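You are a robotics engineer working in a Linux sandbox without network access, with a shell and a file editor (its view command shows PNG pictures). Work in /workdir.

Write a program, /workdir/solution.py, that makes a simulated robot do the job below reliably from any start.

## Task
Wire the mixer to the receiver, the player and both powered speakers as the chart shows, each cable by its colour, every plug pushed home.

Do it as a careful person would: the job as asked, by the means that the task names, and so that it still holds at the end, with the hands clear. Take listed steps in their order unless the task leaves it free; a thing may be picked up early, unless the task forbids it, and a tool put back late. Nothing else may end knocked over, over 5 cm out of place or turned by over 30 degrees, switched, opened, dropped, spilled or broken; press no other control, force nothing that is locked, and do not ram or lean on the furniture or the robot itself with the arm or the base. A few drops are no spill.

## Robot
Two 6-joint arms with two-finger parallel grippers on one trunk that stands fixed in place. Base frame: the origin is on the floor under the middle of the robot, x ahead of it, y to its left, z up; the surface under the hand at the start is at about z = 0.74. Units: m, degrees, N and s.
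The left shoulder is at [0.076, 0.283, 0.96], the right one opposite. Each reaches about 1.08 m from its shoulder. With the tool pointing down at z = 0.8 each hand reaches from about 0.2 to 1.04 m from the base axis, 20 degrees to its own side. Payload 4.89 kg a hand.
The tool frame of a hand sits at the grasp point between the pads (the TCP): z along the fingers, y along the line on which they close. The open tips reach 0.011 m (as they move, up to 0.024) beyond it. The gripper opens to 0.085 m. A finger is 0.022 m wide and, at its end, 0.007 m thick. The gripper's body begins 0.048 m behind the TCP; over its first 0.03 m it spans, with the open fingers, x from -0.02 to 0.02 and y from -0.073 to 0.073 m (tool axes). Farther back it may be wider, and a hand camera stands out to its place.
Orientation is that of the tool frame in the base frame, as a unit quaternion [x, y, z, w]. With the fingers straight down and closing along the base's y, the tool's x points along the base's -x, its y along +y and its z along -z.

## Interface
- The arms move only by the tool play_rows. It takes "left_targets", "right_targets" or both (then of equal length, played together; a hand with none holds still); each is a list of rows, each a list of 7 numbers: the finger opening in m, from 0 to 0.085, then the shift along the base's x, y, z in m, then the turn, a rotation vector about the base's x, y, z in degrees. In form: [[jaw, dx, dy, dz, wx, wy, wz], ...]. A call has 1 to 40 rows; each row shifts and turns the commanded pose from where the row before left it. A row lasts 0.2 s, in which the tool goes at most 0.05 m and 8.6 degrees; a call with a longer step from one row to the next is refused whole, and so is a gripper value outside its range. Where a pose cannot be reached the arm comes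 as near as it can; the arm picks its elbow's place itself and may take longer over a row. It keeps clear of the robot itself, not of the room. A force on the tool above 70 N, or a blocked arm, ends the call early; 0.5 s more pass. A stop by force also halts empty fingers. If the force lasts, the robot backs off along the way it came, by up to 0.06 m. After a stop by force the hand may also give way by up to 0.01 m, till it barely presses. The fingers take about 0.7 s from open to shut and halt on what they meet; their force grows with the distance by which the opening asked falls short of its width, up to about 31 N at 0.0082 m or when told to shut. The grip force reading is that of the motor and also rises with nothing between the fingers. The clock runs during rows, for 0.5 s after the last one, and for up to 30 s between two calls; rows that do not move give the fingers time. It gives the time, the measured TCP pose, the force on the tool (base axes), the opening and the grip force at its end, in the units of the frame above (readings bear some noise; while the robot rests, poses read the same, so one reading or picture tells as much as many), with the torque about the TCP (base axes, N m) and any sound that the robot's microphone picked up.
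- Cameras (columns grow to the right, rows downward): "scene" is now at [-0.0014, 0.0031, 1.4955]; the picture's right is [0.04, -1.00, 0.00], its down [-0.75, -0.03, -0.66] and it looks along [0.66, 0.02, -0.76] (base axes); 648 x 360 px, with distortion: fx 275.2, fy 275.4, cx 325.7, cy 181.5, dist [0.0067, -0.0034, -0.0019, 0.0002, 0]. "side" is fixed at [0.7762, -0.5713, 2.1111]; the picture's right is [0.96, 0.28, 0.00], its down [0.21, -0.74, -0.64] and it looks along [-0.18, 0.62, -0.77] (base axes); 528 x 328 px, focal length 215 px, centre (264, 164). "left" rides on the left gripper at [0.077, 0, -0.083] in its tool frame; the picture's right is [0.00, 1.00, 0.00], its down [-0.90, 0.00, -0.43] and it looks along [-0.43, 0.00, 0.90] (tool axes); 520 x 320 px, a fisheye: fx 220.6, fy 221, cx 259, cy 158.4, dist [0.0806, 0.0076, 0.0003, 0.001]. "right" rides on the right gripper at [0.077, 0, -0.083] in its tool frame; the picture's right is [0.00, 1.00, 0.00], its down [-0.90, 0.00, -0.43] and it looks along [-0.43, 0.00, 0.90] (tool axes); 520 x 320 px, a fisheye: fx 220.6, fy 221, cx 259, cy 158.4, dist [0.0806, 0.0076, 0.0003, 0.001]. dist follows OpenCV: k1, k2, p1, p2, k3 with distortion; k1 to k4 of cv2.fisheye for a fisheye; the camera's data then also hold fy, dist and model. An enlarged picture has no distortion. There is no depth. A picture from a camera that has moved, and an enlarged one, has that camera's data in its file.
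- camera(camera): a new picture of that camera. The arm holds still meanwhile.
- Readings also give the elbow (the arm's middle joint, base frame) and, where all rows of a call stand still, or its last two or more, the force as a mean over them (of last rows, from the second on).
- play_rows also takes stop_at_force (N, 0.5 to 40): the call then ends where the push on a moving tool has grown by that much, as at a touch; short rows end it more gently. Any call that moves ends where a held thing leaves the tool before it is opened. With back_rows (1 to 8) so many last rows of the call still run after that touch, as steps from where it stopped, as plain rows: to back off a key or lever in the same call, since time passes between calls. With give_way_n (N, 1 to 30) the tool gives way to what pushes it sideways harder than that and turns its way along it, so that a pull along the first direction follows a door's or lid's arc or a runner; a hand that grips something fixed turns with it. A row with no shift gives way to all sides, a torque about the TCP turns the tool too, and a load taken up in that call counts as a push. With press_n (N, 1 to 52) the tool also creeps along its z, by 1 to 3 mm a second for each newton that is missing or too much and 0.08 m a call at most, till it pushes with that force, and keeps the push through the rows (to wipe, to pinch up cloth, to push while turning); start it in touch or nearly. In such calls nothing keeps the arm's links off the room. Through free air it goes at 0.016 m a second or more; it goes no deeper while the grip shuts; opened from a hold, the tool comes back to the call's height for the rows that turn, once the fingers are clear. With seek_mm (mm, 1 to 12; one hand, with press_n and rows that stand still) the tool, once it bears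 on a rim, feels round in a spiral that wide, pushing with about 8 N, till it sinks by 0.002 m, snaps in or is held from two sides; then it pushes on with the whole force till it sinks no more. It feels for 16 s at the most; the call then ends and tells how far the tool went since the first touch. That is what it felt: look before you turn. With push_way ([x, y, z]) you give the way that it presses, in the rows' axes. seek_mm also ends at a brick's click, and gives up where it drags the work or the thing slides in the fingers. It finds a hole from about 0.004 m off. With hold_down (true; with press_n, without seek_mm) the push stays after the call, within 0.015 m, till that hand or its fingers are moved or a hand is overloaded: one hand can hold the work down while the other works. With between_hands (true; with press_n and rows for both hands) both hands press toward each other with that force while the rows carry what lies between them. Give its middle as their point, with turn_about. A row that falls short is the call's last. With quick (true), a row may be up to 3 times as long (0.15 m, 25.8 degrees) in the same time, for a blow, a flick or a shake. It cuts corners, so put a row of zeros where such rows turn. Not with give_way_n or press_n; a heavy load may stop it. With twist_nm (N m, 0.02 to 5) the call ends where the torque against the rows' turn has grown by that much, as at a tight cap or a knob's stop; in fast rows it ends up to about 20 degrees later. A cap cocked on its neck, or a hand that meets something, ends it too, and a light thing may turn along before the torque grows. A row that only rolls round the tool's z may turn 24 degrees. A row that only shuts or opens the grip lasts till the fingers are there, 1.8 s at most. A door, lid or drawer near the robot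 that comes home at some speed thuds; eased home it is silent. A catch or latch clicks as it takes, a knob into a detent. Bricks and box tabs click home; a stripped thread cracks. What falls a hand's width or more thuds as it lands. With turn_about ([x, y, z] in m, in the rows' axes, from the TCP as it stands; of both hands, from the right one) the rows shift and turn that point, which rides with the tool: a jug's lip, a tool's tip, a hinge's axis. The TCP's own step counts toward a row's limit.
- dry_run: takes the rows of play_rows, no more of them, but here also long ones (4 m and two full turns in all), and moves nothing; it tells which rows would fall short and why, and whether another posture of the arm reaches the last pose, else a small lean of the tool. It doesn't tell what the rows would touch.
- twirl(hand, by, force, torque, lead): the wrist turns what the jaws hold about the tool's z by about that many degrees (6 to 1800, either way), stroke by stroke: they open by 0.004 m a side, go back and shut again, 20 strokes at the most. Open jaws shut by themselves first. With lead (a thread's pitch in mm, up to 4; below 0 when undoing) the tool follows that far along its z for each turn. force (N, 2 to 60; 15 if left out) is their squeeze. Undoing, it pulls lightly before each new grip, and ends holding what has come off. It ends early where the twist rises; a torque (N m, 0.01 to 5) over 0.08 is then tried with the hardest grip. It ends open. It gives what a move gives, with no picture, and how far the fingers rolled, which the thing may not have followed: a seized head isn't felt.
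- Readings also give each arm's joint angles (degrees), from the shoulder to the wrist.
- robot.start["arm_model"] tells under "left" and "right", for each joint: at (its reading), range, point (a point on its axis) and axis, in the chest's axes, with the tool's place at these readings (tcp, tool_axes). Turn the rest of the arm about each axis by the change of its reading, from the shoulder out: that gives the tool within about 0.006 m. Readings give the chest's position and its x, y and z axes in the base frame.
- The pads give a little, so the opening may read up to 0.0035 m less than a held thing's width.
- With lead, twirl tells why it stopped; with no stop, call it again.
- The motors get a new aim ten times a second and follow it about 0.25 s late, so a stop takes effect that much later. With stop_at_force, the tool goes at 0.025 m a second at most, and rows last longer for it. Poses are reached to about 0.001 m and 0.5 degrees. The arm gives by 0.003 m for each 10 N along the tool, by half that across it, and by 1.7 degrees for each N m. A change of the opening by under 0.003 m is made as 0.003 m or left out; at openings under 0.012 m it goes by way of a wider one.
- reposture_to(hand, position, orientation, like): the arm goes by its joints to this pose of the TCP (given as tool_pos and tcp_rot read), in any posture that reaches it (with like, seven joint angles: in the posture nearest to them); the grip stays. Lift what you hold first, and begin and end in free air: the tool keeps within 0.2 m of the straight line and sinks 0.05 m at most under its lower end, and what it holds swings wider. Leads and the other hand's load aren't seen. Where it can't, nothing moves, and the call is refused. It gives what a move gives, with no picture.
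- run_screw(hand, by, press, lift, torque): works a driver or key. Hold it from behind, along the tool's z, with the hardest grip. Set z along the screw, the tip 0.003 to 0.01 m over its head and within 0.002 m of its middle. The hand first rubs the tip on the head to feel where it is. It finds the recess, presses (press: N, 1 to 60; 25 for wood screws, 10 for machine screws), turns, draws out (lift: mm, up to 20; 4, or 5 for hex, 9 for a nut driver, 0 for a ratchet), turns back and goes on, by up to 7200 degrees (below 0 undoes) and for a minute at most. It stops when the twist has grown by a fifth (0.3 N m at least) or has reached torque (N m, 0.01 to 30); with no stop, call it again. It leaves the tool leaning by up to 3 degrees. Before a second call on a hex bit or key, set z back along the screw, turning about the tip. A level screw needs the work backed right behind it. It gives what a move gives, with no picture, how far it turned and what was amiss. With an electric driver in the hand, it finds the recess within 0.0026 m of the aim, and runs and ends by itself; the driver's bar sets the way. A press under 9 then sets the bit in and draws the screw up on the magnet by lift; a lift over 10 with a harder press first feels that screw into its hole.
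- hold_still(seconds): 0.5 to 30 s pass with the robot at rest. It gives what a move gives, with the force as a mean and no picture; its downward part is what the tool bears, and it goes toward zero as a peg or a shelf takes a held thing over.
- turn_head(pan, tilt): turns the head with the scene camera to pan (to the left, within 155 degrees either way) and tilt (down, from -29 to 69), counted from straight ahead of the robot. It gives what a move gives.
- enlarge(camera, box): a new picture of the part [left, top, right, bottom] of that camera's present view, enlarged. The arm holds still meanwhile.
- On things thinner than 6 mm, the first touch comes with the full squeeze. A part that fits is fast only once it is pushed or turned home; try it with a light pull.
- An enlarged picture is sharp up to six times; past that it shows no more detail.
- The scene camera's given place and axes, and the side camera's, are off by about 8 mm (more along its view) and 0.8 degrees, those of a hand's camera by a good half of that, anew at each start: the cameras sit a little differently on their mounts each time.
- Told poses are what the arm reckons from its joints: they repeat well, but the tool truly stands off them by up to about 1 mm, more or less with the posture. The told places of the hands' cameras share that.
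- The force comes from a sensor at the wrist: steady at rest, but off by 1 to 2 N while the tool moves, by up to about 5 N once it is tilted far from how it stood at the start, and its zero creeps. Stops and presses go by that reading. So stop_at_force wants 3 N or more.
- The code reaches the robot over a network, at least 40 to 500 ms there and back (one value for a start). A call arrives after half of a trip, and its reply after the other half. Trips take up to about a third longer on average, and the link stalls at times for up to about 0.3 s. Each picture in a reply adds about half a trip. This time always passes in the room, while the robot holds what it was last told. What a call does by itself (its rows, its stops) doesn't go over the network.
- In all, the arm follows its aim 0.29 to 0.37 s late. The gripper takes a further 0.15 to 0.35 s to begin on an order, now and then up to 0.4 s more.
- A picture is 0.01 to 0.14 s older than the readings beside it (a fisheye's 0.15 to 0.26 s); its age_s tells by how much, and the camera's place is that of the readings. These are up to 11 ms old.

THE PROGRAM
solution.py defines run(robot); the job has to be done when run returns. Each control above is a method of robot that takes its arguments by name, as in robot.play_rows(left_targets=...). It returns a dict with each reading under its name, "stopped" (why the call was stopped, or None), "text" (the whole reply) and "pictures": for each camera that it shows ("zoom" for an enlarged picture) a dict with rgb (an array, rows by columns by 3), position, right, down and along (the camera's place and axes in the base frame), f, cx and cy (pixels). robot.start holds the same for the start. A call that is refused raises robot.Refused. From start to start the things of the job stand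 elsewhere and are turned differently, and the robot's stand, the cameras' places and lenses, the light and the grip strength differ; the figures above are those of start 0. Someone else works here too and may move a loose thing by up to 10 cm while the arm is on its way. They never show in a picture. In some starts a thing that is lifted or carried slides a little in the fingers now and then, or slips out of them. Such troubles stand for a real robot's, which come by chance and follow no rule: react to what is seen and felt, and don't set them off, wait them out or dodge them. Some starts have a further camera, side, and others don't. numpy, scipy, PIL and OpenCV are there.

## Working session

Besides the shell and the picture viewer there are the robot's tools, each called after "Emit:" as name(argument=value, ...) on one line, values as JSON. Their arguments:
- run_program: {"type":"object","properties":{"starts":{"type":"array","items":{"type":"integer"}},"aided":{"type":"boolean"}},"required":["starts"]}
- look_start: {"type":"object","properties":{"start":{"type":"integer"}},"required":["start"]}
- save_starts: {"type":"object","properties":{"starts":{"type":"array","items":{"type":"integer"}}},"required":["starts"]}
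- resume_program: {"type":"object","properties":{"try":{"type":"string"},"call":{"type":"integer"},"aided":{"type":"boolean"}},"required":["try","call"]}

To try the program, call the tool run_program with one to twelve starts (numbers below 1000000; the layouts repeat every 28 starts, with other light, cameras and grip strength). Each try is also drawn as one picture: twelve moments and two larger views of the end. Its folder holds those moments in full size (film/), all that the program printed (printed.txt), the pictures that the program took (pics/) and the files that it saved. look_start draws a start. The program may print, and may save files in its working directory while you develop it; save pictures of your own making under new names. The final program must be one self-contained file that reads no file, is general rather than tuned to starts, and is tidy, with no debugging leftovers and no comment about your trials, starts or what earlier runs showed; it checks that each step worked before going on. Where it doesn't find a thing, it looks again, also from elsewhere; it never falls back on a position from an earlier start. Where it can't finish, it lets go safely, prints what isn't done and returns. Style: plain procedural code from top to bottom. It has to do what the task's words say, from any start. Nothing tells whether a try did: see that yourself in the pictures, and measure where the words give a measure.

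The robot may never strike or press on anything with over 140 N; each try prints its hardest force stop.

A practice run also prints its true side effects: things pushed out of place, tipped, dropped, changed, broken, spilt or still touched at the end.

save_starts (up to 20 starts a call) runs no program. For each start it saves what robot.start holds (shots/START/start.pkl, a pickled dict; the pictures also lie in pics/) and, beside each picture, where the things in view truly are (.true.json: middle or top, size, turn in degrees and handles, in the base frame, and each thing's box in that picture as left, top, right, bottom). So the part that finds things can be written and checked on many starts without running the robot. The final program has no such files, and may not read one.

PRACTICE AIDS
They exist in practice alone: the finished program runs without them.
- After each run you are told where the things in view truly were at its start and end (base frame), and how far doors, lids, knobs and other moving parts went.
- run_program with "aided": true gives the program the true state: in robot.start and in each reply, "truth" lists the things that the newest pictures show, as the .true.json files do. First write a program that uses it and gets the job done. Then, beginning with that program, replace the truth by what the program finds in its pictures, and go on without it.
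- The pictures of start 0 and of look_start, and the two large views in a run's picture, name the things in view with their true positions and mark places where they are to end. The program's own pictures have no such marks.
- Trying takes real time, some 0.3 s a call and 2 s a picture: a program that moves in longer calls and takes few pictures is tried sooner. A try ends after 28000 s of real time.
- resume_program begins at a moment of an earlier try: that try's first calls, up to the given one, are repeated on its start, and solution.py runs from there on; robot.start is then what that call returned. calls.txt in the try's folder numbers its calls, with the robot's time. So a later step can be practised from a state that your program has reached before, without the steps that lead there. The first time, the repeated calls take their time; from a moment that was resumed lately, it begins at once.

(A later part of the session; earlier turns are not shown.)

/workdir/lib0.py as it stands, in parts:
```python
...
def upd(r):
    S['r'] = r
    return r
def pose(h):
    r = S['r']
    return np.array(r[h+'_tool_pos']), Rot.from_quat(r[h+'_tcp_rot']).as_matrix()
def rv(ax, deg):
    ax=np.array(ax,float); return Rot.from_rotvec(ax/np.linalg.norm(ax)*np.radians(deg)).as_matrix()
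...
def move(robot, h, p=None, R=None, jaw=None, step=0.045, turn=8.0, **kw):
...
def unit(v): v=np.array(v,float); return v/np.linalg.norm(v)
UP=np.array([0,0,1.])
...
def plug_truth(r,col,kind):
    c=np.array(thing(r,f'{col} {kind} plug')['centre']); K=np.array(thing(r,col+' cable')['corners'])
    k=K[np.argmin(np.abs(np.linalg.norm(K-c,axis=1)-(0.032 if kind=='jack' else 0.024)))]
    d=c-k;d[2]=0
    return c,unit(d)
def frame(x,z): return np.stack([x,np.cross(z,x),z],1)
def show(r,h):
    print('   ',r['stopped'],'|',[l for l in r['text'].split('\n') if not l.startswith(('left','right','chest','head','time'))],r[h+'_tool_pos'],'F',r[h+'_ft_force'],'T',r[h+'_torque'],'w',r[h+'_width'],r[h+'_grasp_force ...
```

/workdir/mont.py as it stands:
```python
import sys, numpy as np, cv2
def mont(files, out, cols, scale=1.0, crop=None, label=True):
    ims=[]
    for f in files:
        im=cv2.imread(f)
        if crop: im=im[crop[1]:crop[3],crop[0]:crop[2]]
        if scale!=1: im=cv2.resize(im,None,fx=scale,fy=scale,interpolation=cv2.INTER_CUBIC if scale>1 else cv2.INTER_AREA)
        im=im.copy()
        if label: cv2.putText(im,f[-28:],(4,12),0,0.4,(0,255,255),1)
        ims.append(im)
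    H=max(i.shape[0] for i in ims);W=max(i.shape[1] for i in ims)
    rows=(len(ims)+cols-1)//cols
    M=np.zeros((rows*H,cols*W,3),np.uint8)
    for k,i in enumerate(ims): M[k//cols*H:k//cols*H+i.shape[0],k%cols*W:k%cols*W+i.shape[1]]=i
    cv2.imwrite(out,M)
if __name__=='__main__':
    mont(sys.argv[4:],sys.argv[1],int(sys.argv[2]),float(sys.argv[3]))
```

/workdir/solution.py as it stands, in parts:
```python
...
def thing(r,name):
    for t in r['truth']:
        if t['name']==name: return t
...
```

Emit:
run_program(starts=[0], aided=true)

```text
start 0: the program ran to its end; ended at 49 s after 31 calls; force stops 0; side effects: pa yellow b is still touched; picture: runs/005_start0/film.png
truly, at the start (base frame, m): white cable middle [0.714, -0.254, 0.743]; white female plug middle [0.66, -0.1, 0.749], turned -175.0 degrees; white male plug middle [0.701, -0.092, 0.749], turned 19.0 degrees; orange cable middle [0.743, -0.336, 0.744]; orange female plug middle [0.7, -0.208, 0.749], turned -169.0 degrees; orange male plug middle [0.737, -0.191, 0.749], turned 148.0 degrees; yellow cable middle [0.653, 0.36, 0.743]; yellow female plug middle [0.617, 0.237, 0.749], turned 25.0 degrees; yellow male plug middle [0.658, 0.231, 0.749], turned 137.0 degrees; green cable middle [0.76, 0.305, 0.743]; green female plug middle [0.74, 0.198, 0.749], turned -9.0 degrees; green male plug middle [0.777, 0.177, 0.749], turned 9.0 degrees; purple cable middle [0.559, 0.379, 0.743]; purple jack plug middle [0.518, 0.248, 0.747], turned 9.0 degrees; purple jack plug middle [0.559, 0.241, 0.747], turned 156.0 degrees; demo mixer right output middle [0.577, -0.07, 0.78], slid to -0.0 (shut 0.0, open 0.0)
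truly, at the end (base frame, m): white cable middle [0.714, -0.254, 0.743]; white female plug middle [0.66, -0.1, 0.749], turned -175.0 degrees; white male plug middle [0.701, -0.092, 0.749], turned 19.0 degrees; orange cable middle [0.743, -0.336, 0.744]; orange female plug middle [0.7, -0.208, 0.749], turned -169.0 degrees; orange male plug middle [0.737, -0.191, 0.749], turned 148.0 degrees; yellow cable middle [0.658, 0.108, 0.859]; yellow female plug middle [0.613, 0.193, 0.757], turned 51.0 degrees; yellow male plug middle [0.577, 0.129, 0.8], turned 92.0 degrees; green cable middle [0.76, 0.305, 0.743]; green female plug middle [0.74, 0.198, 0.749], turned -9.0 degrees; green male plug middle [0.777, 0.177, 0.749], turned 9.0 degrees; purple cable middle [0.559, 0.379, 0.743]; purple jack plug middle [0.518, 0.248, 0.747], turned 9.0 degrees; purple jack plug middle [0.559, 0.241, 0.747], turned 156.0 degrees; demo mixer channel one socket middle [0.577, 0.13, 0.78], slid to 0.0 (shut 0.0, open 0.0)
truly, parts that move: demo mixer right output slides from 0 (shut) to 0 (open) mm: -0 at the start, -0 to -0 on the way, -0 at the end; demo mixer channel two socket slides from 0 (shut) to 0 (open) mm: -0 at the start, -0 to -0 on the way, -0 at the end; demo mixer channel one socket slides from 0 (shut) to 0 (open) mm: -0 at the start, -0 to -0 on the way, 0 at the end
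 [0.5758, 0.1459, 0.9046] F [-1.8, -1.5, -1.8] T [0.02, -0.16, 0.19] w 0.0173 31.0
move left [0.5757 0.146  0.8329] err [-0.0148 -0.2905 -0.0969] [ 0.0776  0.4492 -0.1861] F [-1.7, -0.2, -2.3] q [-3.5, 27.2, 0.0, 120.0, 144.4, 45.0, -94.7] t 25.4
    None | [] [0.5757, 0.1457, 0.8328] F [-1.7, -0.2, -2.3] T [-0.16, -0.2, 0.23] w 0.0173 30.7
{'name': 'yellow male plug', 'centre': [0.576, 0.129, 0.814], 'size': [0.019, 0.019, 0.052], 'yaw': 92.0, 'tilt': 1, 'foot_top_z': [0.788, 0.84]}
  centre in tool [0.0015 0.0001 0.0251] expected [0.002  0.0011 0.0247]
    stopped in row 3 (left hand): it sank and bears again, or is held from two sides; the commanded pose is now the measured one | ['the left tool went since the first touch: [0.0015, 0.0016, -0.0144]', 'heard: snap', 'stopped in row 3 (left hand): it sank and bears again, or is held from two sides; the commanded pose is now the measured one'] [0.5773, 0.1474, 0.8173] F [-2.7, -0.4, -1.5] T [-0.27, -0.1, 0.19] w 0.0173 30.8
{'name': 'yellow male plug', 'centre': [0.577, 0.13, 0.8], 'size': [0.019, 0.019, 0.052], 'yaw': 91.0, 'tilt': 0, 'foot_top_z': [0.774, 0.826]}
  centre in tool [ 0.0016 -0.0001  0.0245] expected [0.002  0.0011 0.0247]
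    None | [] [0.5775, 0.1488, 0.8123] F [-8.4, 0.3, 29.7] T [-0.49, 0.05, -0.02] w 0.0177 31.1
{'name': 'yellow male plug', 'centre': [0.577, 0.13, 0.8], 'size': [0.019, 0.019, 0.052], 'yaw': 91.0, 'tilt': 0, 'foot_top_z': [0.774, 0.826]}
  centre in tool [-0.0026 -0.0003  0.0223] expected [0.002  0.0011 0.0247]
    None | [] [0.5775, 0.1488, 0.8123] F [-8.0, 0.0, 24.2] T [-0.42, 0.0, 0.02] w 0.0177 31.0
    None | [] [0.5775, 0.1487, 0.8123] F [-6.2, 0.4, 18.8] T [-0.38, -0.03, 0.08] w 0.0177 31.0
    None | [] [0.5775, 0.1487, 0.8124] F [-5.0, 0.7, 12.9] T [-0.31, -0.06, 0.1] w 0.0177 30.7
    None | [] [0.5775, 0.1486, 0.8125] F [-3.7, 1.4, 7.3] T [-0.22, -0.13, 0.12] w 0.0177 30.9
    None | [] [0.5775, 0.1485, 0.8126] F [-2.2, 1.1, 2.1] T [-0.04, -0.12, 0.12] w 0.0177 31.2
    None | [] [0.5775, 0.1483, 0.8127] F [-0.7, 1.5, -4.0] T [0.02, -0.13, 0.13] w 0.0177 30.8
    None | [] [0.5776, 0.1481, 0.8127] F [0.2, 1.1, -9.0] T [0.15, -0.19, 0.21] w 0.0177 30.9
    None | [] [0.5774, 0.1478, 0.8132] F [0.5, 1.6, -13.7] T [0.2, -0.18, 0.2] w 0.0177 30.3
{'name': 'yellow male plug', 'centre': [0.577, 0.129, 0.8], 'size': [0.019, 0.019, 0.052], 'yaw': 92.0, 'tilt': 2, 'foot_top_z': [0.774, 0.827]}
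  centre in tool [-0.0027 -0.0001  0.0228] expected [0.002  0.0011 0.0247]
```

```bash
cd /workdir; head -30 runs/005_start0/printed.txt | cut -c1-260; d=runs/005_start0/pics; f=($(ls $d/*.png | grep -v 000_)); python3 mont.py v/a.png 3 1.1 ${f[@]}
```

```text
move right [0.5383 0.0358 0.9356] err [0.1022 0.4062 0.116 ] [ 0.0933 -0.095  -0.1742] F [-0.2, 1.6, 1.0] q [23.1, 20.4, 0.0, 115.3, 165.7, 66.2, -48.3] t 3.0
move right [0.5383 0.0358 0.8856] err [ 0.0022 -0.0938  0.416 ] [-0.0925 -0.0944 -0.1072] F [0.3, 1.3, 1.4] q [23.1, 26.1, 0.0, 117.2, 173.2, 66.1, -48.2] t 4.3
move left [0.6603 0.2493 0.9155] err [-0.8928 -0.2425 -0.2416] [-0.1263 -0.1629 -0.1231] F [-1.2, -1.5, -1.1] q [-12.3, 26.4, 0.0, 98.3, 106.2, 48.3, 63.7] t 7.6
move left [0.6603 0.2493 0.7855] err [-0.0928  0.1575 -0.7416] [-0.0064  0.0599  0.2222] F [-1.8, -0.9, -1.1] q [-12.4, 38.6, 0.0, 102.3, 122.4, 48.2, 63.1] t 9.2
move left [0.6603 0.2493 0.7655] err [1.0072 0.1575 0.0584] [-0.0764  0.1393  0.1932] F [-1.8, -1.8, -1.3] q [-12.4, 40.7, 0.0, 102.3, 124.7, 48.3, 63.2] t 11.3
    None | [] [0.6613, 0.2495, 0.7656] F [-1.8, -1.8, -1.3] T [0.06, -0.15, 0.18] w 0.0363 0.0
move left [0.6613 0.2495 0.7656] err [0.  0.1 0. ] [-0.0211  0.1463 -0.5019] F [-1.9, -1.3, -1.3] q [-12.4, 40.6, 0.0, 102.7, 125.4, 48.1, 63.8] t 13.0
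    None | [] [0.6613, 0.2496, 0.7656] F [-1.9, -1.3, -1.3] T [0.01, -0.18, 0.21] w 0.0173 30.5
tipT [0.0204 0.0013 0.0431] [0.7087 0.0054 0.7054]
move left [0.6613 0.2496 0.8656] err [-0.8 -0.1 -0.2] [ 0.2758 -0.1795  0.2463] F [-1.4, -0.5, -1.7] q [-12.4, 30.7, 0.0, 100.4, 112.6, 48.0, 63.3] t 15.1
    None | [] [0.6605, 0.2495, 0.8654] F [-1.4, -0.5, -1.7] T [-0.07, -0.1, 0.13] w 0.0173 30.9
{'name': 'yellow male plug', 'centre': [0.658, 0.231, 0.849], 'size': [0.019, 0.019, 0.052], 'yaw': 54.0, 'tilt': 91, 'foot_top_z': [0.839, 0.859]}
[ 0.0054  0.0023 -1.    ]
every row is in reach
move left [0.561  0.1287 0.9049] err [ 0.3905 -0.5148 -0.3969] [-0.1058  0.134  -0.0438] F [0.0, 1.7, -1.3] q [23.9, 22.3, 0.0, 129.5, 194.3, 106.7, 17.3] t 19.8
    None | [] [0.5614, 0.1282, 0.9045] F [0.0, 1.7, -1.3] T [-0.2, -0.16, -0.16] w 0.0173 30.7
move left [0.5648 0.1404 0.9049] err [0.5158 0.2018 0.7031] [ 0.185  -0.1612 -0.0978] F [-1.3, 0.4, -2.3] q [3.5, 18.0, 0.0, 134.3, 189.2, 62.0, -31.8] t 21.9
    None | [] [0.5653, 0.1406, 0.9056] F [-1.3, 0.4, -2.3] T [-0.18, -0.31, 0.08] w 0.0173 31.0
move left [0.5757 0.146  0.9049] err [ 0.0852 -0.0905 -0.2969] [-0.2838 -0.2374  0.2737] F [-1.8, -1.5, -1.8] q [-3.4, 18.6, 0.0, 116.9, 131.7, 45.4, -95.1] t 24.1
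    None | [] [0.5758, 0.1459, 0.9046] F [-1.8, -1.5, -1.8] T [0.02, -0.16, 0.19] w 0.0173 31.0
move left [0.5757 0.146  0.8329] err [-0.0148 -0.2905 -0.0969] [ 0.0776  0.4492 -0.1861] F [-1.7, -0.2, -2.3] q [-3.5, 27.2, 0.0, 120.0, 144.4, 45.0, -94.7] t 25.4
    None | [] [0.5757, 0.1457, 0.8328] F [-1.7, -0.2, -2.3] T [-0.16, -0.2, 0.23] w 0.0173 30.7
{'name': 'yellow male plug', 'centre': [0.576, 0.129, 0.814], 'size': [0.019, 0.019, 0.052], 'yaw': 92.0, 'tilt': 1, 'foot_top_z': [0.788, 0.84]}
  centre in tool [0.0015 0.0001 0.0251] expected [0.002  0.0011 0.0247]
    stopped in row 3 (left hand): it sank and bears again, or is held from two sides; the commanded pose is now the measured one | ['the left tool went since the first touch: [0.0015, 0.0016, -0.0144]', 'heard: snap', 'stopped in row 3 (left hand): it sank and
{'name': 'yellow male plug', 'centre': [0.577, 0.13, 0.8], 'size': [0.019, 0.019, 0.052], 'yaw': 91.0, 'tilt': 0, 'foot_top_z': [0.774, 0.826]}
  centre in tool [ 0.0016 -0.0001  0.0245] expected [0.002  0.0011 0.0247]
    None | [] [0.5775, 0.1488, 0.8123] F [-8.4, 0.3, 29.7] T [-0.49, 0.05, -0.02] w 0.0177 31.1
{'name': 'yellow male plug', 'centre': [0.577, 0.13, 0.8], 'size': [0.019, 0.019, 0.052], 'yaw': 91.0, 'tilt': 0, 'foot_top_z': [0.774, 0.826]}
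  centre in tool [-0.0026 -0.0003  0.0223] expected [0.002  0.0011 0.0247]
```

View /workdir/v/a.png

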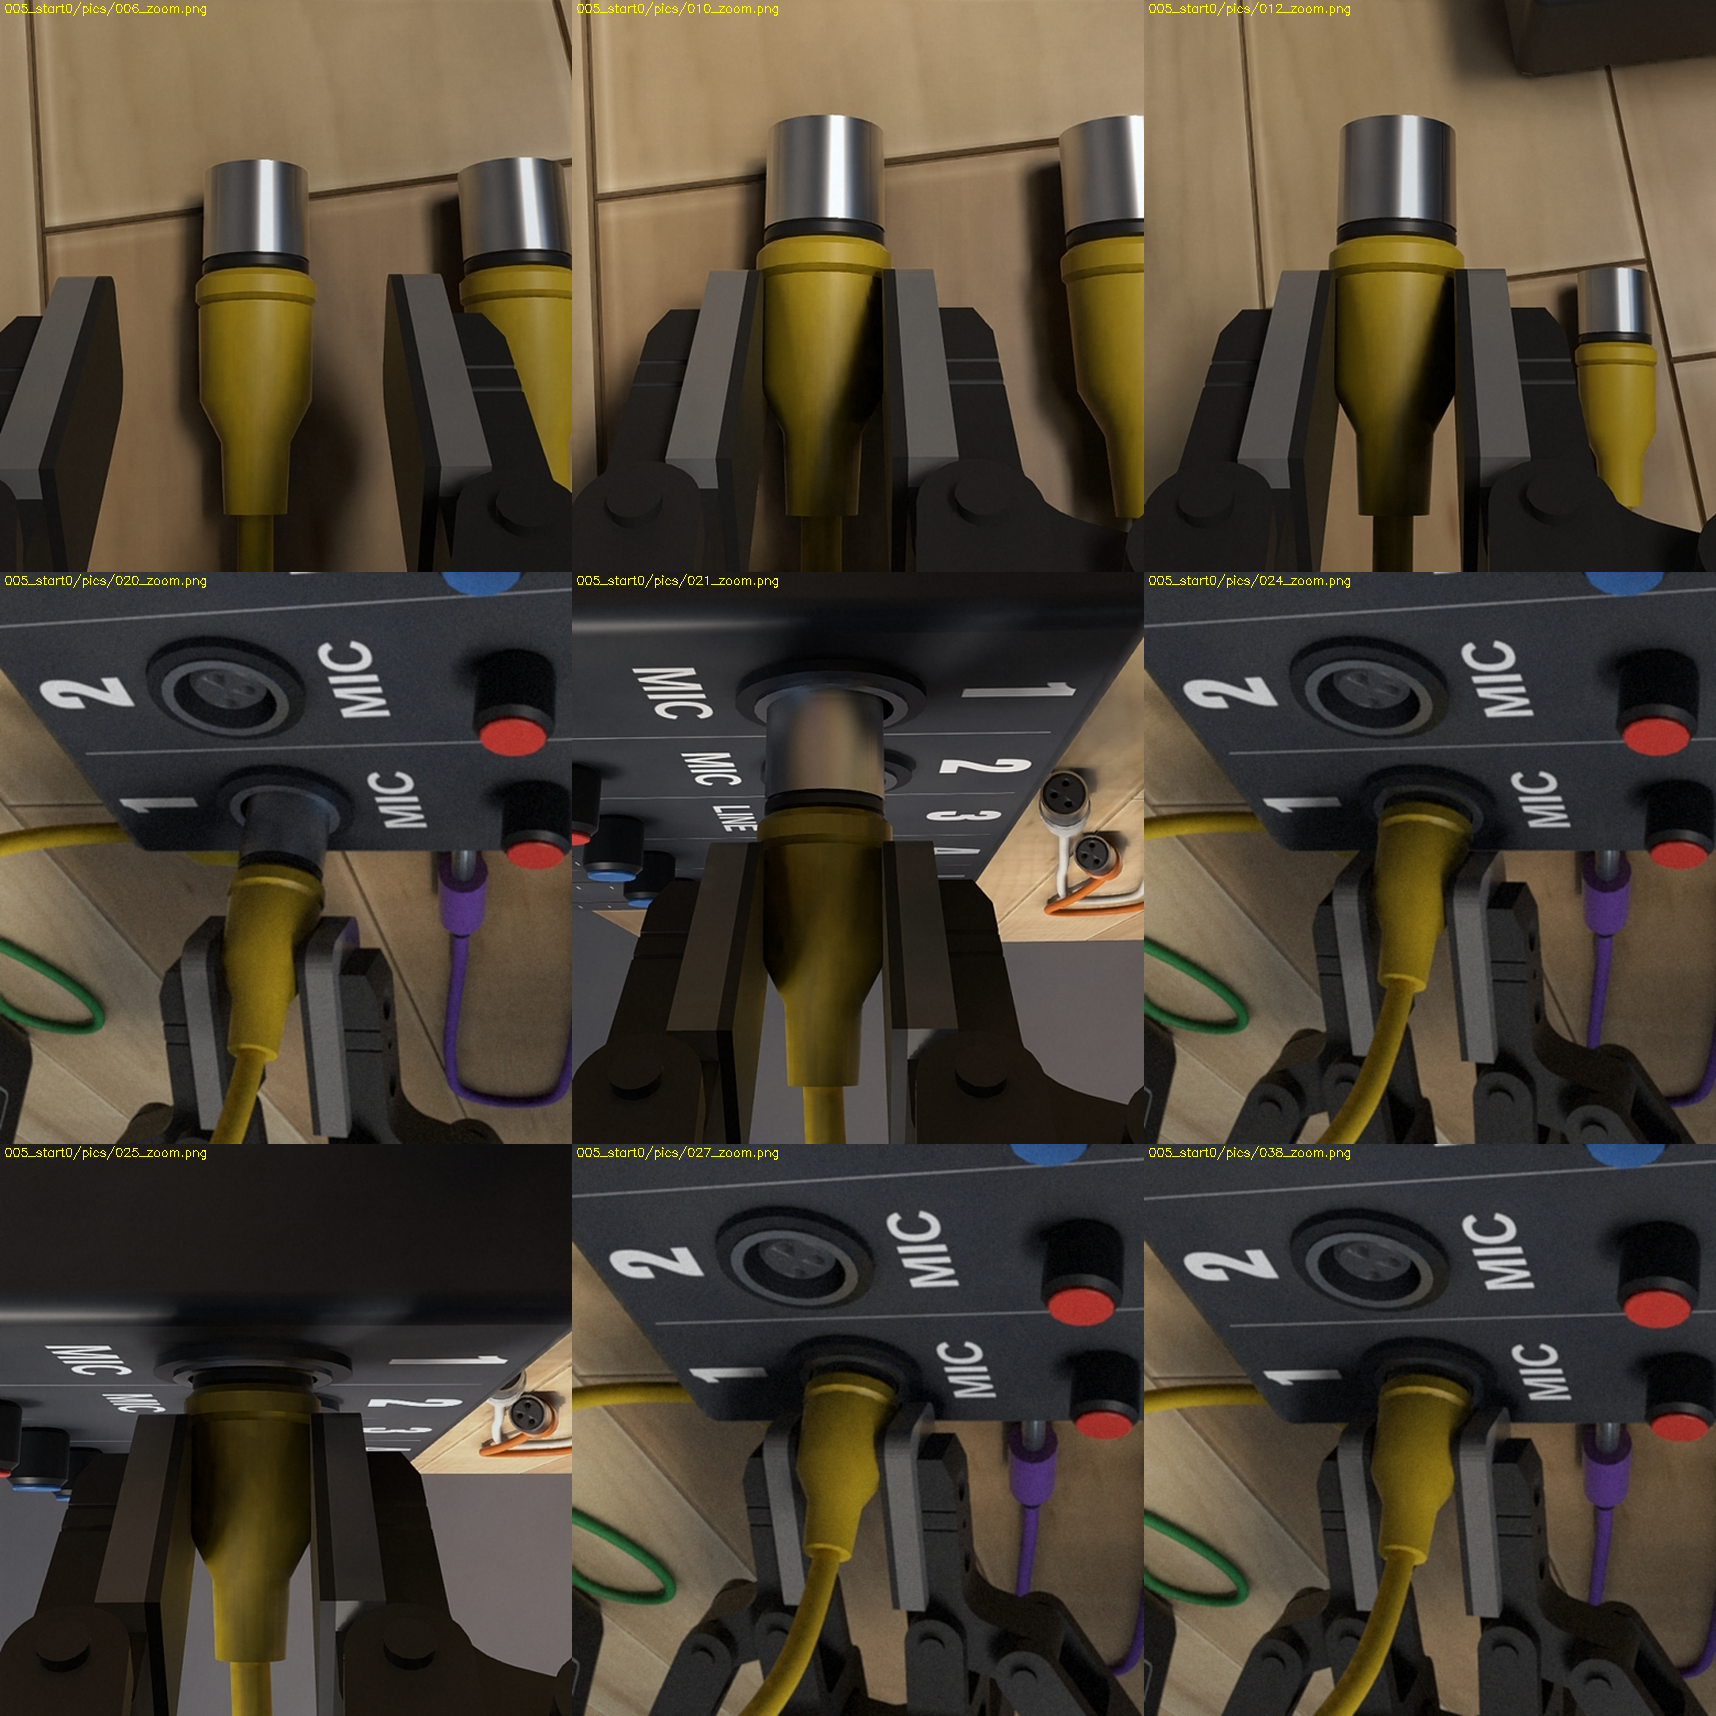

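View /workdir/runs/005_start0/film.png

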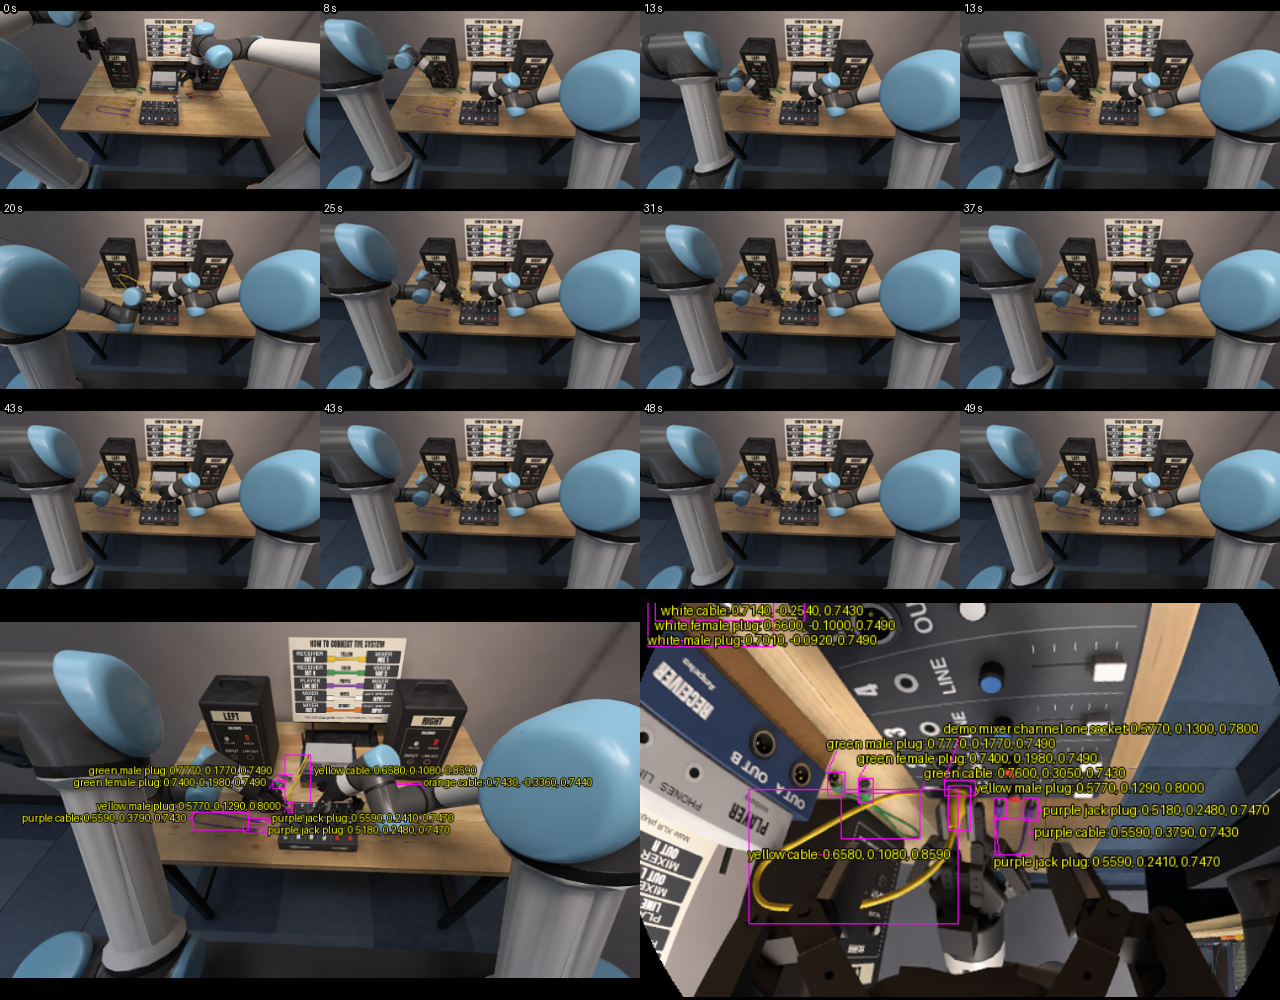

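```bash
cd /workdir; cat lib0.py > solution.py; cat >> solution.py <<'E'
def run(robot):
    upd(robot.start); h='left'
    c,d=plug_truth(robot.start,'yellow','male'); c[2]=0.7495
    t=np.radians(45)
    R=frame(np.cos(t)*d+np.sin(t)*UP,-np.cos(t)*UP+np.sin(t)*d)
    tip=c+0.026*d
    corner=tip-0.038*d; corner[2]=0.7415
    p=corner-R@np.array([-0.011,0,0.023])
    sock=np.array([0.577,0.13,0.788])
    move(robot,'right',[0.5,-0.4,1.05])
    move(robot,h,p+[0,0,0.15],R,jaw=0.036)
    move(robot,h,p+[0,0,0.02],R)
    show(move(robot,h,p,R,stop_at_force=6),h)
    show(move(robot,h,jaw=0.0),h)
    p,R=pose(h); tipT=R.T@(tip-p); dT=R.T@d; tipT[1]=0
    show(move(robot,h,p+[0,0,0.10],R),h)
    a=unit([0,1,0]) # where the wrist leans
    R2=frame(-np.sin(t)*a*-1-np.cos(t)*UP, -np.cos(t)*a-np.sin(t)*UP)
    for ang,s in ((90,sock),(45,sock),(90,np.array([0.577,-0.07,0.788]))):
        Ra=rv(UP,ang)@R2
        if s[1]<0: 
            Ra=rv(UP,135)@R2
        if ang==90 and s[1]>0: Ra=rv(UP,75)@R2
        print('=====',ang,s)
        show(move(robot,h,s-Ra@tipT+[0,0,0.08],Ra),h)
        move(robot,h,s-Ra@tipT+[0,0,0.004],Ra)
        move(robot,h,s-Ra@tipT+[0,0,0.003],Ra)
        for i in range(18):
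            r=upd(robot.play_rows(left_targets=[[0,0,0,-0.0015,0,0,0],[0]*7,[0]*7])); show(r,h)
            if r['left_ft_force'][2]>22: break
        for i in range(14):
            r=upd(robot.play_rows(left_targets=[[0,0,0,0.003,0,0,0],[0]*7,[0]*7])); show(r,h)
        move(robot,h,s-Ra@tipT+[0,0,0.08],Ra,stop_at_force=15)
E
```

```text
(no output)
```

Emit:
run_program(starts=[0], aided=true)

```text
start 0: the program ran to its end; ended at 145 s after 89 calls; force stops 0; side effects: pa yellow b is still touched; picture: runs/006_start0/film.png
truly, at the start (base frame, m): white cable middle [0.714, -0.254, 0.743]; white female plug middle [0.66, -0.1, 0.749], turned -175.0 degrees; white male plug middle [0.701, -0.092, 0.749], turned 19.0 degrees; orange cable middle [0.743, -0.336, 0.744]; orange female plug middle [0.7, -0.208, 0.749], turned -169.0 degrees; orange male plug middle [0.737, -0.191, 0.749], turned 148.0 degrees; yellow cable middle [0.653, 0.36, 0.743]; yellow female plug middle [0.617, 0.237, 0.749], turned 25.0 degrees; yellow male plug middle [0.658, 0.231, 0.749], turned 137.0 degrees; green cable middle [0.76, 0.305, 0.743]; green female plug middle [0.74, 0.198, 0.749], turned -9.0 degrees; green male plug middle [0.777, 0.177, 0.749], turned 9.0 degrees; purple cable middle [0.559, 0.379, 0.743]; purple jack plug middle [0.518, 0.248, 0.747], turned 9.0 degrees; purple jack plug middle [0.559, 0.241, 0.747], turned 156.0 degrees; demo mixer right output middle [0.577, -0.07, 0.78], slid to -0.0 (shut 0.0, open 0.0)
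truly, at the end (base frame, m): white cable middle [0.714, -0.254, 0.743]; white female plug middle [0.66, -0.1, 0.749], turned -175.0 degrees; white male plug middle [0.701, -0.092, 0.749], turned 19.0 degrees; orange cable middle [0.743, -0.336, 0.744]; orange female plug middle [0.7, -0.208, 0.749], turned -169.0 degrees; orange male plug middle [0.737, -0.191, 0.749], turned 148.0 degrees; yellow cable middle [0.651, 0.028, 0.849]; yellow female plug middle [0.609, 0.185, 0.75], turned 28.0 degrees; yellow male plug middle [0.577, -0.07, 0.895], turned -137.0 degrees; green cable middle [0.76, 0.305, 0.743]; green female plug middle [0.74, 0.198, 0.749], turned -9.0 degrees; green male plug middle [0.777, 0.177, 0.749], turned 9.0 degrees; purple cable middle [0.559, 0.379, 0.743]; purple jack plug middle [0.518, 0.248, 0.747], turned 9.0 degrees; purple jack plug middle [0.559, 0.241, 0.747], turned 156.0 degrees; demo mixer right output middle [0.577, -0.07, 0.78], slid to -0.0 (shut 0.0, open 0.0)
truly, parts that move: demo mixer right output slides from 0 (shut) to 0 (open) mm: -0 at the start, -0 to -0 on the way, -0 at the end; left demo speaker input slides from 0 (shut) to 0 (open) mm: 0 at the start, 0 to 0 on the way, 0 at the end; left demo speaker link output slides from 0 (shut) to 0 (open) mm: 0 at the start, 0 to 0 on the way, 0 at the end; demo mixer channel one socket slides from 0 (shut) to 0 (open) mm: -0 at the start, -0 to -0 on the way, -0 at the end
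7 -0.0813  0.8379] err [ 0.3186 -0.3814 -0.4848] [-0.2423 -0.2996  0.0405] F [0.1, 1.2, 1.1] q [47.7, 46.7, 0.0, 80.7, 124.3, 134.9, 93.7] t 106.8
    None | [] [0.5659, -0.0816, 0.8362] F [0.0, 1.4, 0.8] T [-0.25, 0.04, -0.08] w 0.0173 31.0
    None | [] [0.5657, -0.0814, 0.8352] F [0.3, 1.4, 1.0] T [-0.27, 0.09, -0.06] w 0.0173 31.5
    None | [] [0.5658, -0.0815, 0.8348] F [0.1, 1.4, 5.0] T [-0.14, 0.04, -0.01] w 0.0173 30.5
    None | [] [0.5659, -0.0816, 0.8348] F [-0.5, 2.5, 7.6] T [-0.13, 0.04, -0.04] w 0.0173 31.5
    None | [] [0.566, -0.0816, 0.8347] F [-0.5, 1.2, 9.5] T [-0.18, 0.05, -0.05] w 0.0173 31.2
    None | [] [0.5667, -0.0813, 0.8343] F [0.9, 3.9, 13.7] T [-0.03, 0.01, 0.0] w 0.0173 30.6
    None | [] [0.5668, -0.0815, 0.8342] F [0.3, 4.1, 15.8] T [0.01, -0.07, -0.01] w 0.0173 30.6
    None | [] [0.5671, -0.0813, 0.834] F [0.6, 6.7, 20.6] T [-0.01, 0.0, -0.02] w 0.0173 30.2
    None | [] [0.5675, -0.081, 0.8336] F [0.6, 7.7, 22.4] T [0.04, -0.04, -0.05] w 0.0173 30.5
    None | [] [0.5676, -0.0807, 0.8337] F [2.5, 5.0, 16.1] T [-0.01, -0.14, -0.07] w 0.0173 30.1
    None | [] [0.5675, -0.0805, 0.8338] F [3.2, 3.9, 9.6] T [-0.15, -0.13, -0.11] w 0.0173 31.0
    None | [] [0.5667, -0.0808, 0.8343] F [2.0, 2.8, 3.9] T [-0.25, -0.11, -0.15] w 0.0173 31.2
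    None | [] [0.5659, -0.081, 0.8361] F [0.1, 1.8, 0.5] T [-0.26, 0.05, -0.11] w 0.0173 30.7
    None | [] [0.5658, -0.0807, 0.8392] F [-0.2, 1.4, 0.1] T [-0.2, -0.02, -0.11] w 0.0173 31.2
    None | [] [0.5659, -0.0809, 0.8421] F [0.2, 1.4, 0.8] T [-0.24, 0.06, -0.08] w 0.0173 30.7
    None | [] [0.5659, -0.0808, 0.8449] F [0.6, 1.1, 0.6] T [-0.21, 0.09, -0.03] w 0.0173 30.9
    None | [] [0.5658, -0.0805, 0.8477] F [0.2, 1.7, 0.6] T [-0.27, 0.06, -0.1] w 0.0173 30.6
    None | [] [0.5657, -0.0807, 0.8508] F [0.7, 1.2, 0.1] T [-0.18, 0.07, -0.04] w 0.0173 31.4
    None | [] [0.5658, -0.0804, 0.8536] F [0.4, 1.1, 0.3] T [-0.18, 0.04, -0.06] w 0.0173 31.0
    None | [] [0.5659, -0.0807, 0.8564] F [-0.2, 1.1, 1.3] T [-0.24, 0.06, -0.08] w 0.0173 30.6
    None | [] [0.5657, -0.0807, 0.8601] F [0.3, 1.7, 0.4] T [-0.25, 0.04, -0.11] w 0.0173 30.8
    None | [] [0.5659, -0.0805, 0.8629] F [-0.3, 1.1, 0.8] T [-0.22, 0.01, -0.1] w 0.0173 30.8
    None | [] [0.5659, -0.0814, 0.866] F [-0.2, 1.4, 0.4] T [-0.23, 0.01, -0.11] w 0.0173 30.7
move left [ 0.5657 -0.0813  0.9149] err [ 0.2186 -0.1814 -0.1848] [-0.1375 -0.2087 -0.2935] F [1.0, 1.7, 0.5] q [47.7, 40.9, 0.0, 78.0, 115.6, 134.9, 94.3] t 144.5
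```

```bash
cd /workdir; cat runs/006_start0/printed.txt | cut -c1-200
```

```text
move right [ 0.5  -0.4   1.05] err [-0.7  0.  -0.4] [-0.3438 -0.     -0.0003] F [0.1, 0.6, 0.1] q [-15.3, -8.6, 0.0, 111.7, 103.1, 89.7, -15.3] t 2.0
move left [0.6605 0.2513 0.9155] err [-0.8409  0.0729  0.8584] [-0.0896 -0.072   0.1057] F [-1.3, -1.8, -1.3] q [-12.5, 26.4, 0.0, 98.0, 105.6, 48.4, 63.1] t 5.3
move left [0.6605 0.2513 0.7855] err [ 0.1591  0.1729 -0.0416] [-0.0338  0.1184 -0.0685] F [-1.8, -1.4, -1.4] q [-12.6, 38.5, 0.0, 102.4, 122.4, 48.2, 63.2] t 6.8
move left [0.6605 0.2513 0.7655] err [ 0.2591  0.3729 -0.0416] [-0.1038  0.1978 -0.0975] F [-0.9, -1.1, -0.9] q [-12.6, 40.7, 0.0, 102.6, 124.9, 48.2, 63.3] t 8.5
    None | [] [0.6608, 0.2517, 0.7655] F [-0.9, -1.1, -0.9] T [0.02, -0.05, 0.1] w 0.0363 0.0
move left [0.6608 0.2517 0.7655] err [0. 0. 0.] [ 0.0771 -0.4729 -0.067 ] F [-1.0, -1.2, -0.8] q [-12.6, 40.8, 0.0, 102.3, 124.3, 48.3, 63.4] t 10.2
    None | [] [0.6608, 0.2517, 0.7655] F [-1.0, -1.2, -0.8] T [0.04, -0.05, 0.08] w 0.0173 30.8
move left [0.6608 0.2517 0.8655] err [-0.3  0.3 -0.3] [-0.0378 -0.1164  0.1321] F [-1.0, -1.1, -2.4] q [-12.6, 30.7, 0.0, 100.2, 112.1, 48.4, 63.4] t 11.8
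    None | [] [0.6605, 0.252, 0.8652] F [-1.0, -1.1, -2.4] T [-0.07, -0.07, 0.09] w 0.0173 30.9
===== 90 [0.577 0.13  0.788]
move left [0.5615 0.1341 0.9149] err [-0.3384 -0.4429  0.3152] [ 0.0473 -0.1578  0.4547] F [-0.7, 1.6, -1.7] q [16.7, 18.8, 0.0, 133.2, 196.9, 90.8, 1.0] t 15.9
    None | [] [0.5612, 0.1337, 0.9152] F [-0.7, 1.6, -1.7] T [-0.21, -0.26, -0.11] w 0.0173 30.2
move left [0.5615 0.1341 0.8389] err [ 0.2616 -0.7429 -0.0848] [ 0.2345  0.3955 -0.1283] F [-1.2, 1.7, -1.3] q [16.9, 32.5, 0.0, 133.8, 211.7, 91.4, 1.5] t 17.2
move left [0.5615 0.1341 0.8379] err [-0.1384  0.2571 -0.6848] [-0.3667 -0.2544 -0.0857] F [-1.0, 1.0, -1.2] q [16.9, 32.3, 0.0, 133.7, 210.7, 91.6, 1.3] t 18.3
    None | [] [0.5614, 0.1344, 0.8361] F [-0.5, 0.9, -2.0] T [-0.16, -0.28, -0.05] w 0.0173 30.8
    None | [] [0.5613, 0.1344, 0.8356] F [-0.2, 0.8, 1.2] T [-0.13, -0.28, -0.04] w 0.0173 31.1
    None | [] [0.5613, 0.1344, 0.8356] F [-0.6, 1.2, 3.1] T [-0.14, -0.33, -0.06] w 0.0173 31.1
    None | [] [0.5612, 0.1343, 0.8355] F [-1.0, 1.2, 7.6] T [-0.11, -0.34, -0.05] w 0.0173 30.7
    None | [] [0.5612, 0.1343, 0.8354] F [-0.3, 0.9, 9.6] T [-0.09, -0.36, -0.05] w 0.0173 30.9
    None | [] [0.5617, 0.134, 0.8352] F [0.4, 0.9, 13.8] T [-0.15, -0.46, -0.11] w 0.0173 30.4
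    None | [] [0.5626, 0.1336, 0.8346] F [1.5, 0.3, 14.6] T [-0.18, -0.54, -0.14] w 0.0173 30.6
    None | [] [0.5627, 0.1335, 0.8344] F [1.7, -1.4, 17.5] T [-0.18, -0.61, -0.1] w 0.0173 30.6
    None | [] [0.5632, 0.1329, 0.834] F [4.4, -3.4, 20.3] T [-0.3, -0.73, -0.16] w 0.0173 31.0
    None | [] [0.563, 0.1327, 0.8338] F [4.0, -4.2, 22.5] T [-0.3, -0.75, -0.17] w 0.0173 30.6
    None | [] [0.5629, 0.1327, 0.8339] F [4.3, -3.2, 16.0] T [-0.31, -0.69, -0.18] w 0.0173 30.9
    None | [] [0.5628, 0.133, 0.8342] F [2.5, -3.4, 9.3] T [-0.36, -0.5, -0.19] w 0.0173 30.7
    None | [] [0.5628, 0.133, 0.8343] F [2.9, -1.0, 5.5] T [-0.29, -0.35, -0.18] w 0.0173 30.8
    None | [] [0.5621, 0.1334, 0.8345] F [2.1, -0.5, -1.2] T [-0.33, -0.31, -0.16] w 0.0173 30.4
    None | [] [0.5615, 0.1341, 0.8373] F [-0.5, 1.5, -2.2] T [-0.21, -0.29, -0.13] w 0.0173 30.5
    None | [] [0.5614, 0.1343, 0.8405] F [-0.4, 1.9, -2.5] T [-0.26, -0.3, -0.17] w 0.0173 30.7
    None | [] [0.5615, 0.1343, 0.8434] F [-0.8, 1.8, -1.9] T [-0.24, -0.3, -0.15] w 0.0173 30.3
    None | [] [0.5616, 0.1342, 0.8463] F [-0.4, 2.0, -2.0] T [-0.27, -0.27, -0.19] w 0.0173 30.9
    None | [] [0.5616, 0.134, 0.8495] F [-0.9, 1.8, -1.9] T [-0.24, -0.3, -0.14] w 0.0173 31.1
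    None | [] [0.5617, 0.1344, 0.8524] F [-0.3, 1.7, -1.5] T [-0.21, -0.2, -0.14] w 0.0173 31.0
    None | [] [0.5616, 0.1343, 0.8552] F [-0.7, 2.2, -1.6] T [-0.26, -0.24, -0.18] w 0.0173 30.6
    None | [] [0.5616, 0.1342, 0.8582] F [-1.4, 2.2, -2.2] T [-0.27, -0.39, -0.16] w 0.0173 31.0
    None | [] [0.562, 0.134, 0.8613] F [-1.2, 0.7, -1.3] T [-0.11, -0.28, -0.03] w 0.0173 31.3
    None | [] [0.5617, 0.1341, 0.8648] F [-1.3, 1.9, -1.7] T [-0.25, -0.33, -0.14] w 0.0173 31.6
move left [0.5615 0.1341 0.9149] err [ 0.1616  0.2571 -0.4848] [ 0.154  -0.216  -0.1274] F [-1.0, 0.7, -1.6] q [16.7, 18.9, 0.0, 133.2, 196.8, 91.1, 1.5] t 57.6
===== 45 [0.577 0.13  0.788]
move left [0.5657 0.1413 0.9149] err [-0.5814  0.0814  0.3152] [0.2926 0.2804 0.4052] F [-1.6, 0.2, -2.6] q [3.3, 16.6, 0.0, 134.3, 187.8, 61.5, -32.5] t 59.3
    None | [] [0.5651, 0.1414, 0.9152] F [-1.6, 0.2, -2.6] T [-0.18, -0.37, 0.12] w 0.0173 30.9
move left [0.5657 0.1413 0.8389] err [ 0.1186 -0.7186 -0.3848] [-0.3041 -0.1207 -0.1858] F [-1.8, -0.2, -1.7] q [3.7, 29.8, 0.0, 135.0, 201.6, 62.6, -31.9] t 60.6
move left [0.5657 0.1413 0.8379] err [0.1186 0.7814 0.3152] [ 0.0872 -0.1207 -0.1384] F [-1.7, 0.1, -2.1] q [3.4, 29.9, 0.0, 135.1, 201.8, 62.0, -31.9] t 61.7
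    None | [] [0.5658, 0.1418, 0.8358] F [-0.9, 0.1, -2.6] T [-0.17, -0.31, 0.09] w 0.0173 31.1
    None | [] [0.5661, 0.1417, 0.8349] F [-0.9, 0.3, -2.7] T [-0.22, -0.33, 0.07] w 0.0173 30.9
    None | [] [0.5661, 0.1418, 0.8348] F [-1.1, 0.2, 0.5] T [-0.27, -0.39, 0.05] w 0.0173 30.8
    None | [] [0.566, 0.1418, 0.8347] F [-2.1, 0.4, 5.3] T [-0.31, -0.46, 0.06] w 0.0173 30.4
    None | [] [0.5659, 0.1419, 0.8347] F [-2.0, 0.2, 7.6] T [-0.32, -0.51, 0.07] w 0.0173 31.3
    None | [] [0.5656, 0.1418, 0.8345] F [-2.4, -0.1, 12.4] T [-0.34, -0.49, 0.05] w 0.0173 30.0
    None | [] [0.5656, 0.1418, 0.8345] F [-2.4, -0.1, 13.9] T [-0.37, -0.52, 0.03] w 0.0173 30.7
    None | [] [0.5656, 0.1417, 0.8344] F [-2.8, -0.1, 16.2] T [-0.38, -0.57, 0.06] w 0.0173 30.6
    None | [] [0.5655, 0.1415, 0.8342] F [-2.4, -0.9, 20.8] T [-0.42, -0.61, 0.01] w 0.0173 30.7
    None | [] [0.5655, 0.1412, 0.834] F [-3.0, -0.8, 23.9] T [-0.4, -0.62, 0.01] w 0.0173 30.9
    None | [] [0.5656, 0.1413, 0.834] F [-1.8, -2.0, 16.6] T [-0.47, -0.62, -0.02] w 0.0173 30.8
    None | [] [0.5658, 0.1414, 0.8342] F [-1.3, -1.8, 9.7] T [-0.47, -0.51, -0.04] w 0.0173 30.4
    None | [] [0.566, 0.1415, 0.8344] F [-0.3, -1.5, 3.4] T [-0.44, -0.41, -0.05] w 0.0173 30.9
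    None | [] [0.5661, 0.1414, 0.8348] F [-0.7, 0.4, -1.6] T [-0.29, -0.35, 0.03] w 0.0173 30.6
    None | [] [0.5661, 0.1414, 0.8377] F [-1.4, 1.4, -2.1] T [-0.28, -0.31, 0.01] w 0.0173 31.1
    None | [] [0.566, 0.1417, 0.8412] F [-1.1, 0.7, -1.9] T [-0.19, -0.26, 0.06] w 0.0173 31.1
    None | [] [0.566, 0.1414, 0.8442] F [-1.1, 1.3, -2.4] T [-0.28, -0.29, 0.0] w 0.0173 30.5
    None | [] [0.5662, 0.1415, 0.8474] F [-1.1, 0.7, -1.9] T [-0.19, -0.27, 0.04] w 0.0173 30.8
    None | [] [0.5662, 0.1415, 0.85] F [-1.5, 0.6, -2.6] T [-0.24, -0.36, 0.08] w 0.0173 31.0
    None | [] [0.5661, 0.1414, 0.8526] F [-1.3, 0.3, -3.0] T [-0.22, -0.37, 0.07] w 0.0173 30.2
    None | [] [0.5663, 0.1414, 0.8558] F [-1.5, 0.0, -2.8] T [-0.19, -0.35, 0.1] w 0.0173 30.6
    None | [] [0.5663, 0.1414, 0.8586] F [-1.3, 0.4, -2.9] T [-0.22, -0.35, 0.07] w 0.0173 30.5
    None | [] [0.5662, 0.1414, 0.8622] F [-1.0, 0.2, -2.7] T [-0.18, -0.29, 0.07] w 0.0173 30.4
    None | [] [0.5663, 0.1414, 0.8649] F [-0.8, 0.6, -2.4] T [-0.2, -0.26, 0.03] w 0.0173 31.3
move left [0.5657 0.1413 0.9149] err [-0.0814  0.7814  0.1152] [-0.0107  0.0344 -0.0978] F [-1.4, 1.1, -2.8] q [3.4, 16.5, 0.0, 134.1, 187.4, 62.1, -32.1] t 101.0
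===== 90 [ 0.577 -0.07   0.788]
move left [ 0.5657 -0.0813  0.9149] err [-0.6814  0.2186 -0.0848] [0.0512 0.3277 0.0336] F [0.3, 1.6, 0.9] q [47.8, 40.6, 0.0, 78.8, 116.8, 135.1, 93.9] t 104.3
    None | [] [0.565, -0.0811, 0.9148] F [0.3, 1.6, 0.9] T [-0.28, 0.1, -0.08] w 0.0173 30.8
move left [ 0.5657 -0.0813  0.8389] err [ 0.0186 -0.4814  0.5152] [ 0.2062 -0.1612  0.1452] F [-0.5, 1.4, 1.4] q [47.7, 46.3, 0.0, 81.0, 124.8, 134.7, 93.6] t 105.7
move left [ 0.5657 -0.0813  0.8379] err [ 0.3186 -0.3814 -0.4848] [-0.2423 -0.2996  0.0405] F [0.1, 1.2, 1.1] q [47.7, 46.7, 0.0, 80.7, 124.3, 134.9, 93.7] t 106.8
    None | [] [0.5659, -0.0816, 0.8362] F [0.0, 1.4, 0.8] T [-0.25, 0.04, -0.08] w 0.0173 31.0
    None | [] [0.5657, -0.0814, 0.8352] F [0.3, 1.4, 1.0] T [-0.27, 0.09, -0.06] w 0.0173 31.5
    None | [] [0.5658, -0.0815, 0.8348] F [0.1, 1.4, 5.0] T [-0.14, 0.04, -0.01] w 0.0173 30.5
    None | [] [0.5659, -0.0816, 0.8348] F [-0.5, 2.5, 7.6] T [-0.13, 0.04, -0.04] w 0.0173 31.5
    None | [] [0.566, -0.0816, 0.8347] F [-0.5, 1.2, 9.5] T [-0.18, 0.05, -0.05] w 0.0173 31.2
    None | [] [0.5667, -0.0813, 0.8343] F [0.9, 3.9, 13.7] T [-0.03, 0.01, 0.0] w 0.0173 30.6
    None | [] [0.5668, -0.0815, 0.8342] F [0.3, 4.1, 15.8] T [0.01, -0.07, -0.01] w 0.0173 30.6
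    None | [] [0.5671, -0.0813, 0.834] F [0.6, 6.7, 20.6] T [-0.01, 0.0, -0.02] w 0.0173 30.2
    None | [] [0.5675, -0.081, 0.8336] F [0.6, 7.7, 22.4] T [0.04, -0.04, -0.05] w 0.0173 30.5
    None | [] [0.5676, -0.0807, 0.8337] F [2.5, 5.0, 16.1] T [-0.01, -0.14, -0.07] w 0.0173 30.1
    None | [] [0.5675, -0.0805, 0.8338] F [3.2, 3.9, 9.6] T [-0.15, -0.13, -0.11] w 0.0173 31.0
    None | [] [0.5667, -0.0808, 0.8343] F [2.0, 2.8, 3.9] T [-0.25, -0.11, -0.15] w 0.0173 31.2
    None | [] [0.5659, -0.081, 0.8361] F [0.1, 1.8, 0.5] T [-0.26, 0.05, -0.11] w 0.0173 30.7
    None | [] [0.5658, -0.0807, 0.8392] F [-0.2, 1.4, 0.1] T [-0.2, -0.02, -0.11] w 0.0173 31.2
    None | [] [0.5659, -0.0809, 0.8421] F [0.2, 1.4, 0.8] T [-0.24, 0.06, -0.08] w 0.0173 30.7
    None | [] [0.5659, -0.0808, 0.8449] F [0.6, 1.1, 0.6] T [-0.21, 0.09, -0.03] w 0.0173 30.9
    None | [] [0.5658, -0.0805, 0.8477] F [0.2, 1.7, 0.6] T [-0.27, 0.06, -0.1] w 0.0173 30.6
    None | [] [0.5657, -0.0807, 0.8508] F [0.7, 1.2, 0.1] T [-0.18, 0.07, -0.04] w 0.0173 31.4
    None | [] [0.5658, -0.0804, 0.8536] F [0.4, 1.1, 0.3] T [-0.18, 0.04, -0.06] w 0.0173 31.0
    None | [] [0.5659, -0.0807, 0.8564] F [-0.2, 1.1, 1.3] T [-0.24, 0.06, -0.08] w 0.0173 30.6
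    None | [] [0.5657, -0.0807, 0.8601] F [0.3, 1.7, 0.4] T [-0.25, 0.04, -0.11] w 0.0173 30.8
    None | [] [0.5659, -0.0805, 0.8629] F [-0.3, 1.1, 0.8] T [-0.22, 0.01, -0.1] w 0.0173 30.8
    None | [] [0.5659, -0.0814, 0.866] F [-0.2, 1.4, 0.4] T [-0.23, 0.01, -0.11] w 0.0173 30.7
move left [ 0.5657 -0.0813  0.9149] err [ 0.2186 -0.1814 -0.1848] [-0.1375 -0.2087 -0.2935] F [1.0, 1.7, 0.5] q [47.7, 40.9, 0.0, 78.0, 115.6, 134.9, 94.3] t 144.5
```

```bash
cd /workdir; python3 - <<'E'
s=open('solution.py').read()
i=s.index("        for i in range(18):")
s=s[:i]+'''        r=upd(robot.play_rows(left_targets=[[0,0,0,0,0,0,0]]*3,press_n=25,seek_mm=3,push_way=[0,0,-1])); show(r,h); print(r['time_s'])
        r=robot.enlarge(camera=h,box=[200,130,320,250]); print(thing(r,'yellow male plug'))
        for i in range(12):
            r=upd(robot.play_rows(left_targets=[[0,0,0,0.003,0,0,0],[0]*7,[0]*7])); show(r,h)
        move(robot,h,s-Ra@tipT+[0,0,0.08],Ra)
        r=robot.enlarge(camera=h,box=[200,130,320,250]); print(thing(r,'yellow male plug'))
        p,R=pose(h); print(R.T@(np.array(thing(r,'yellow male plug')['centre'])-p),tipT-0.026*dT)
'''
open('solution.py','w').write(s)
E
```

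```text
(no output)
```

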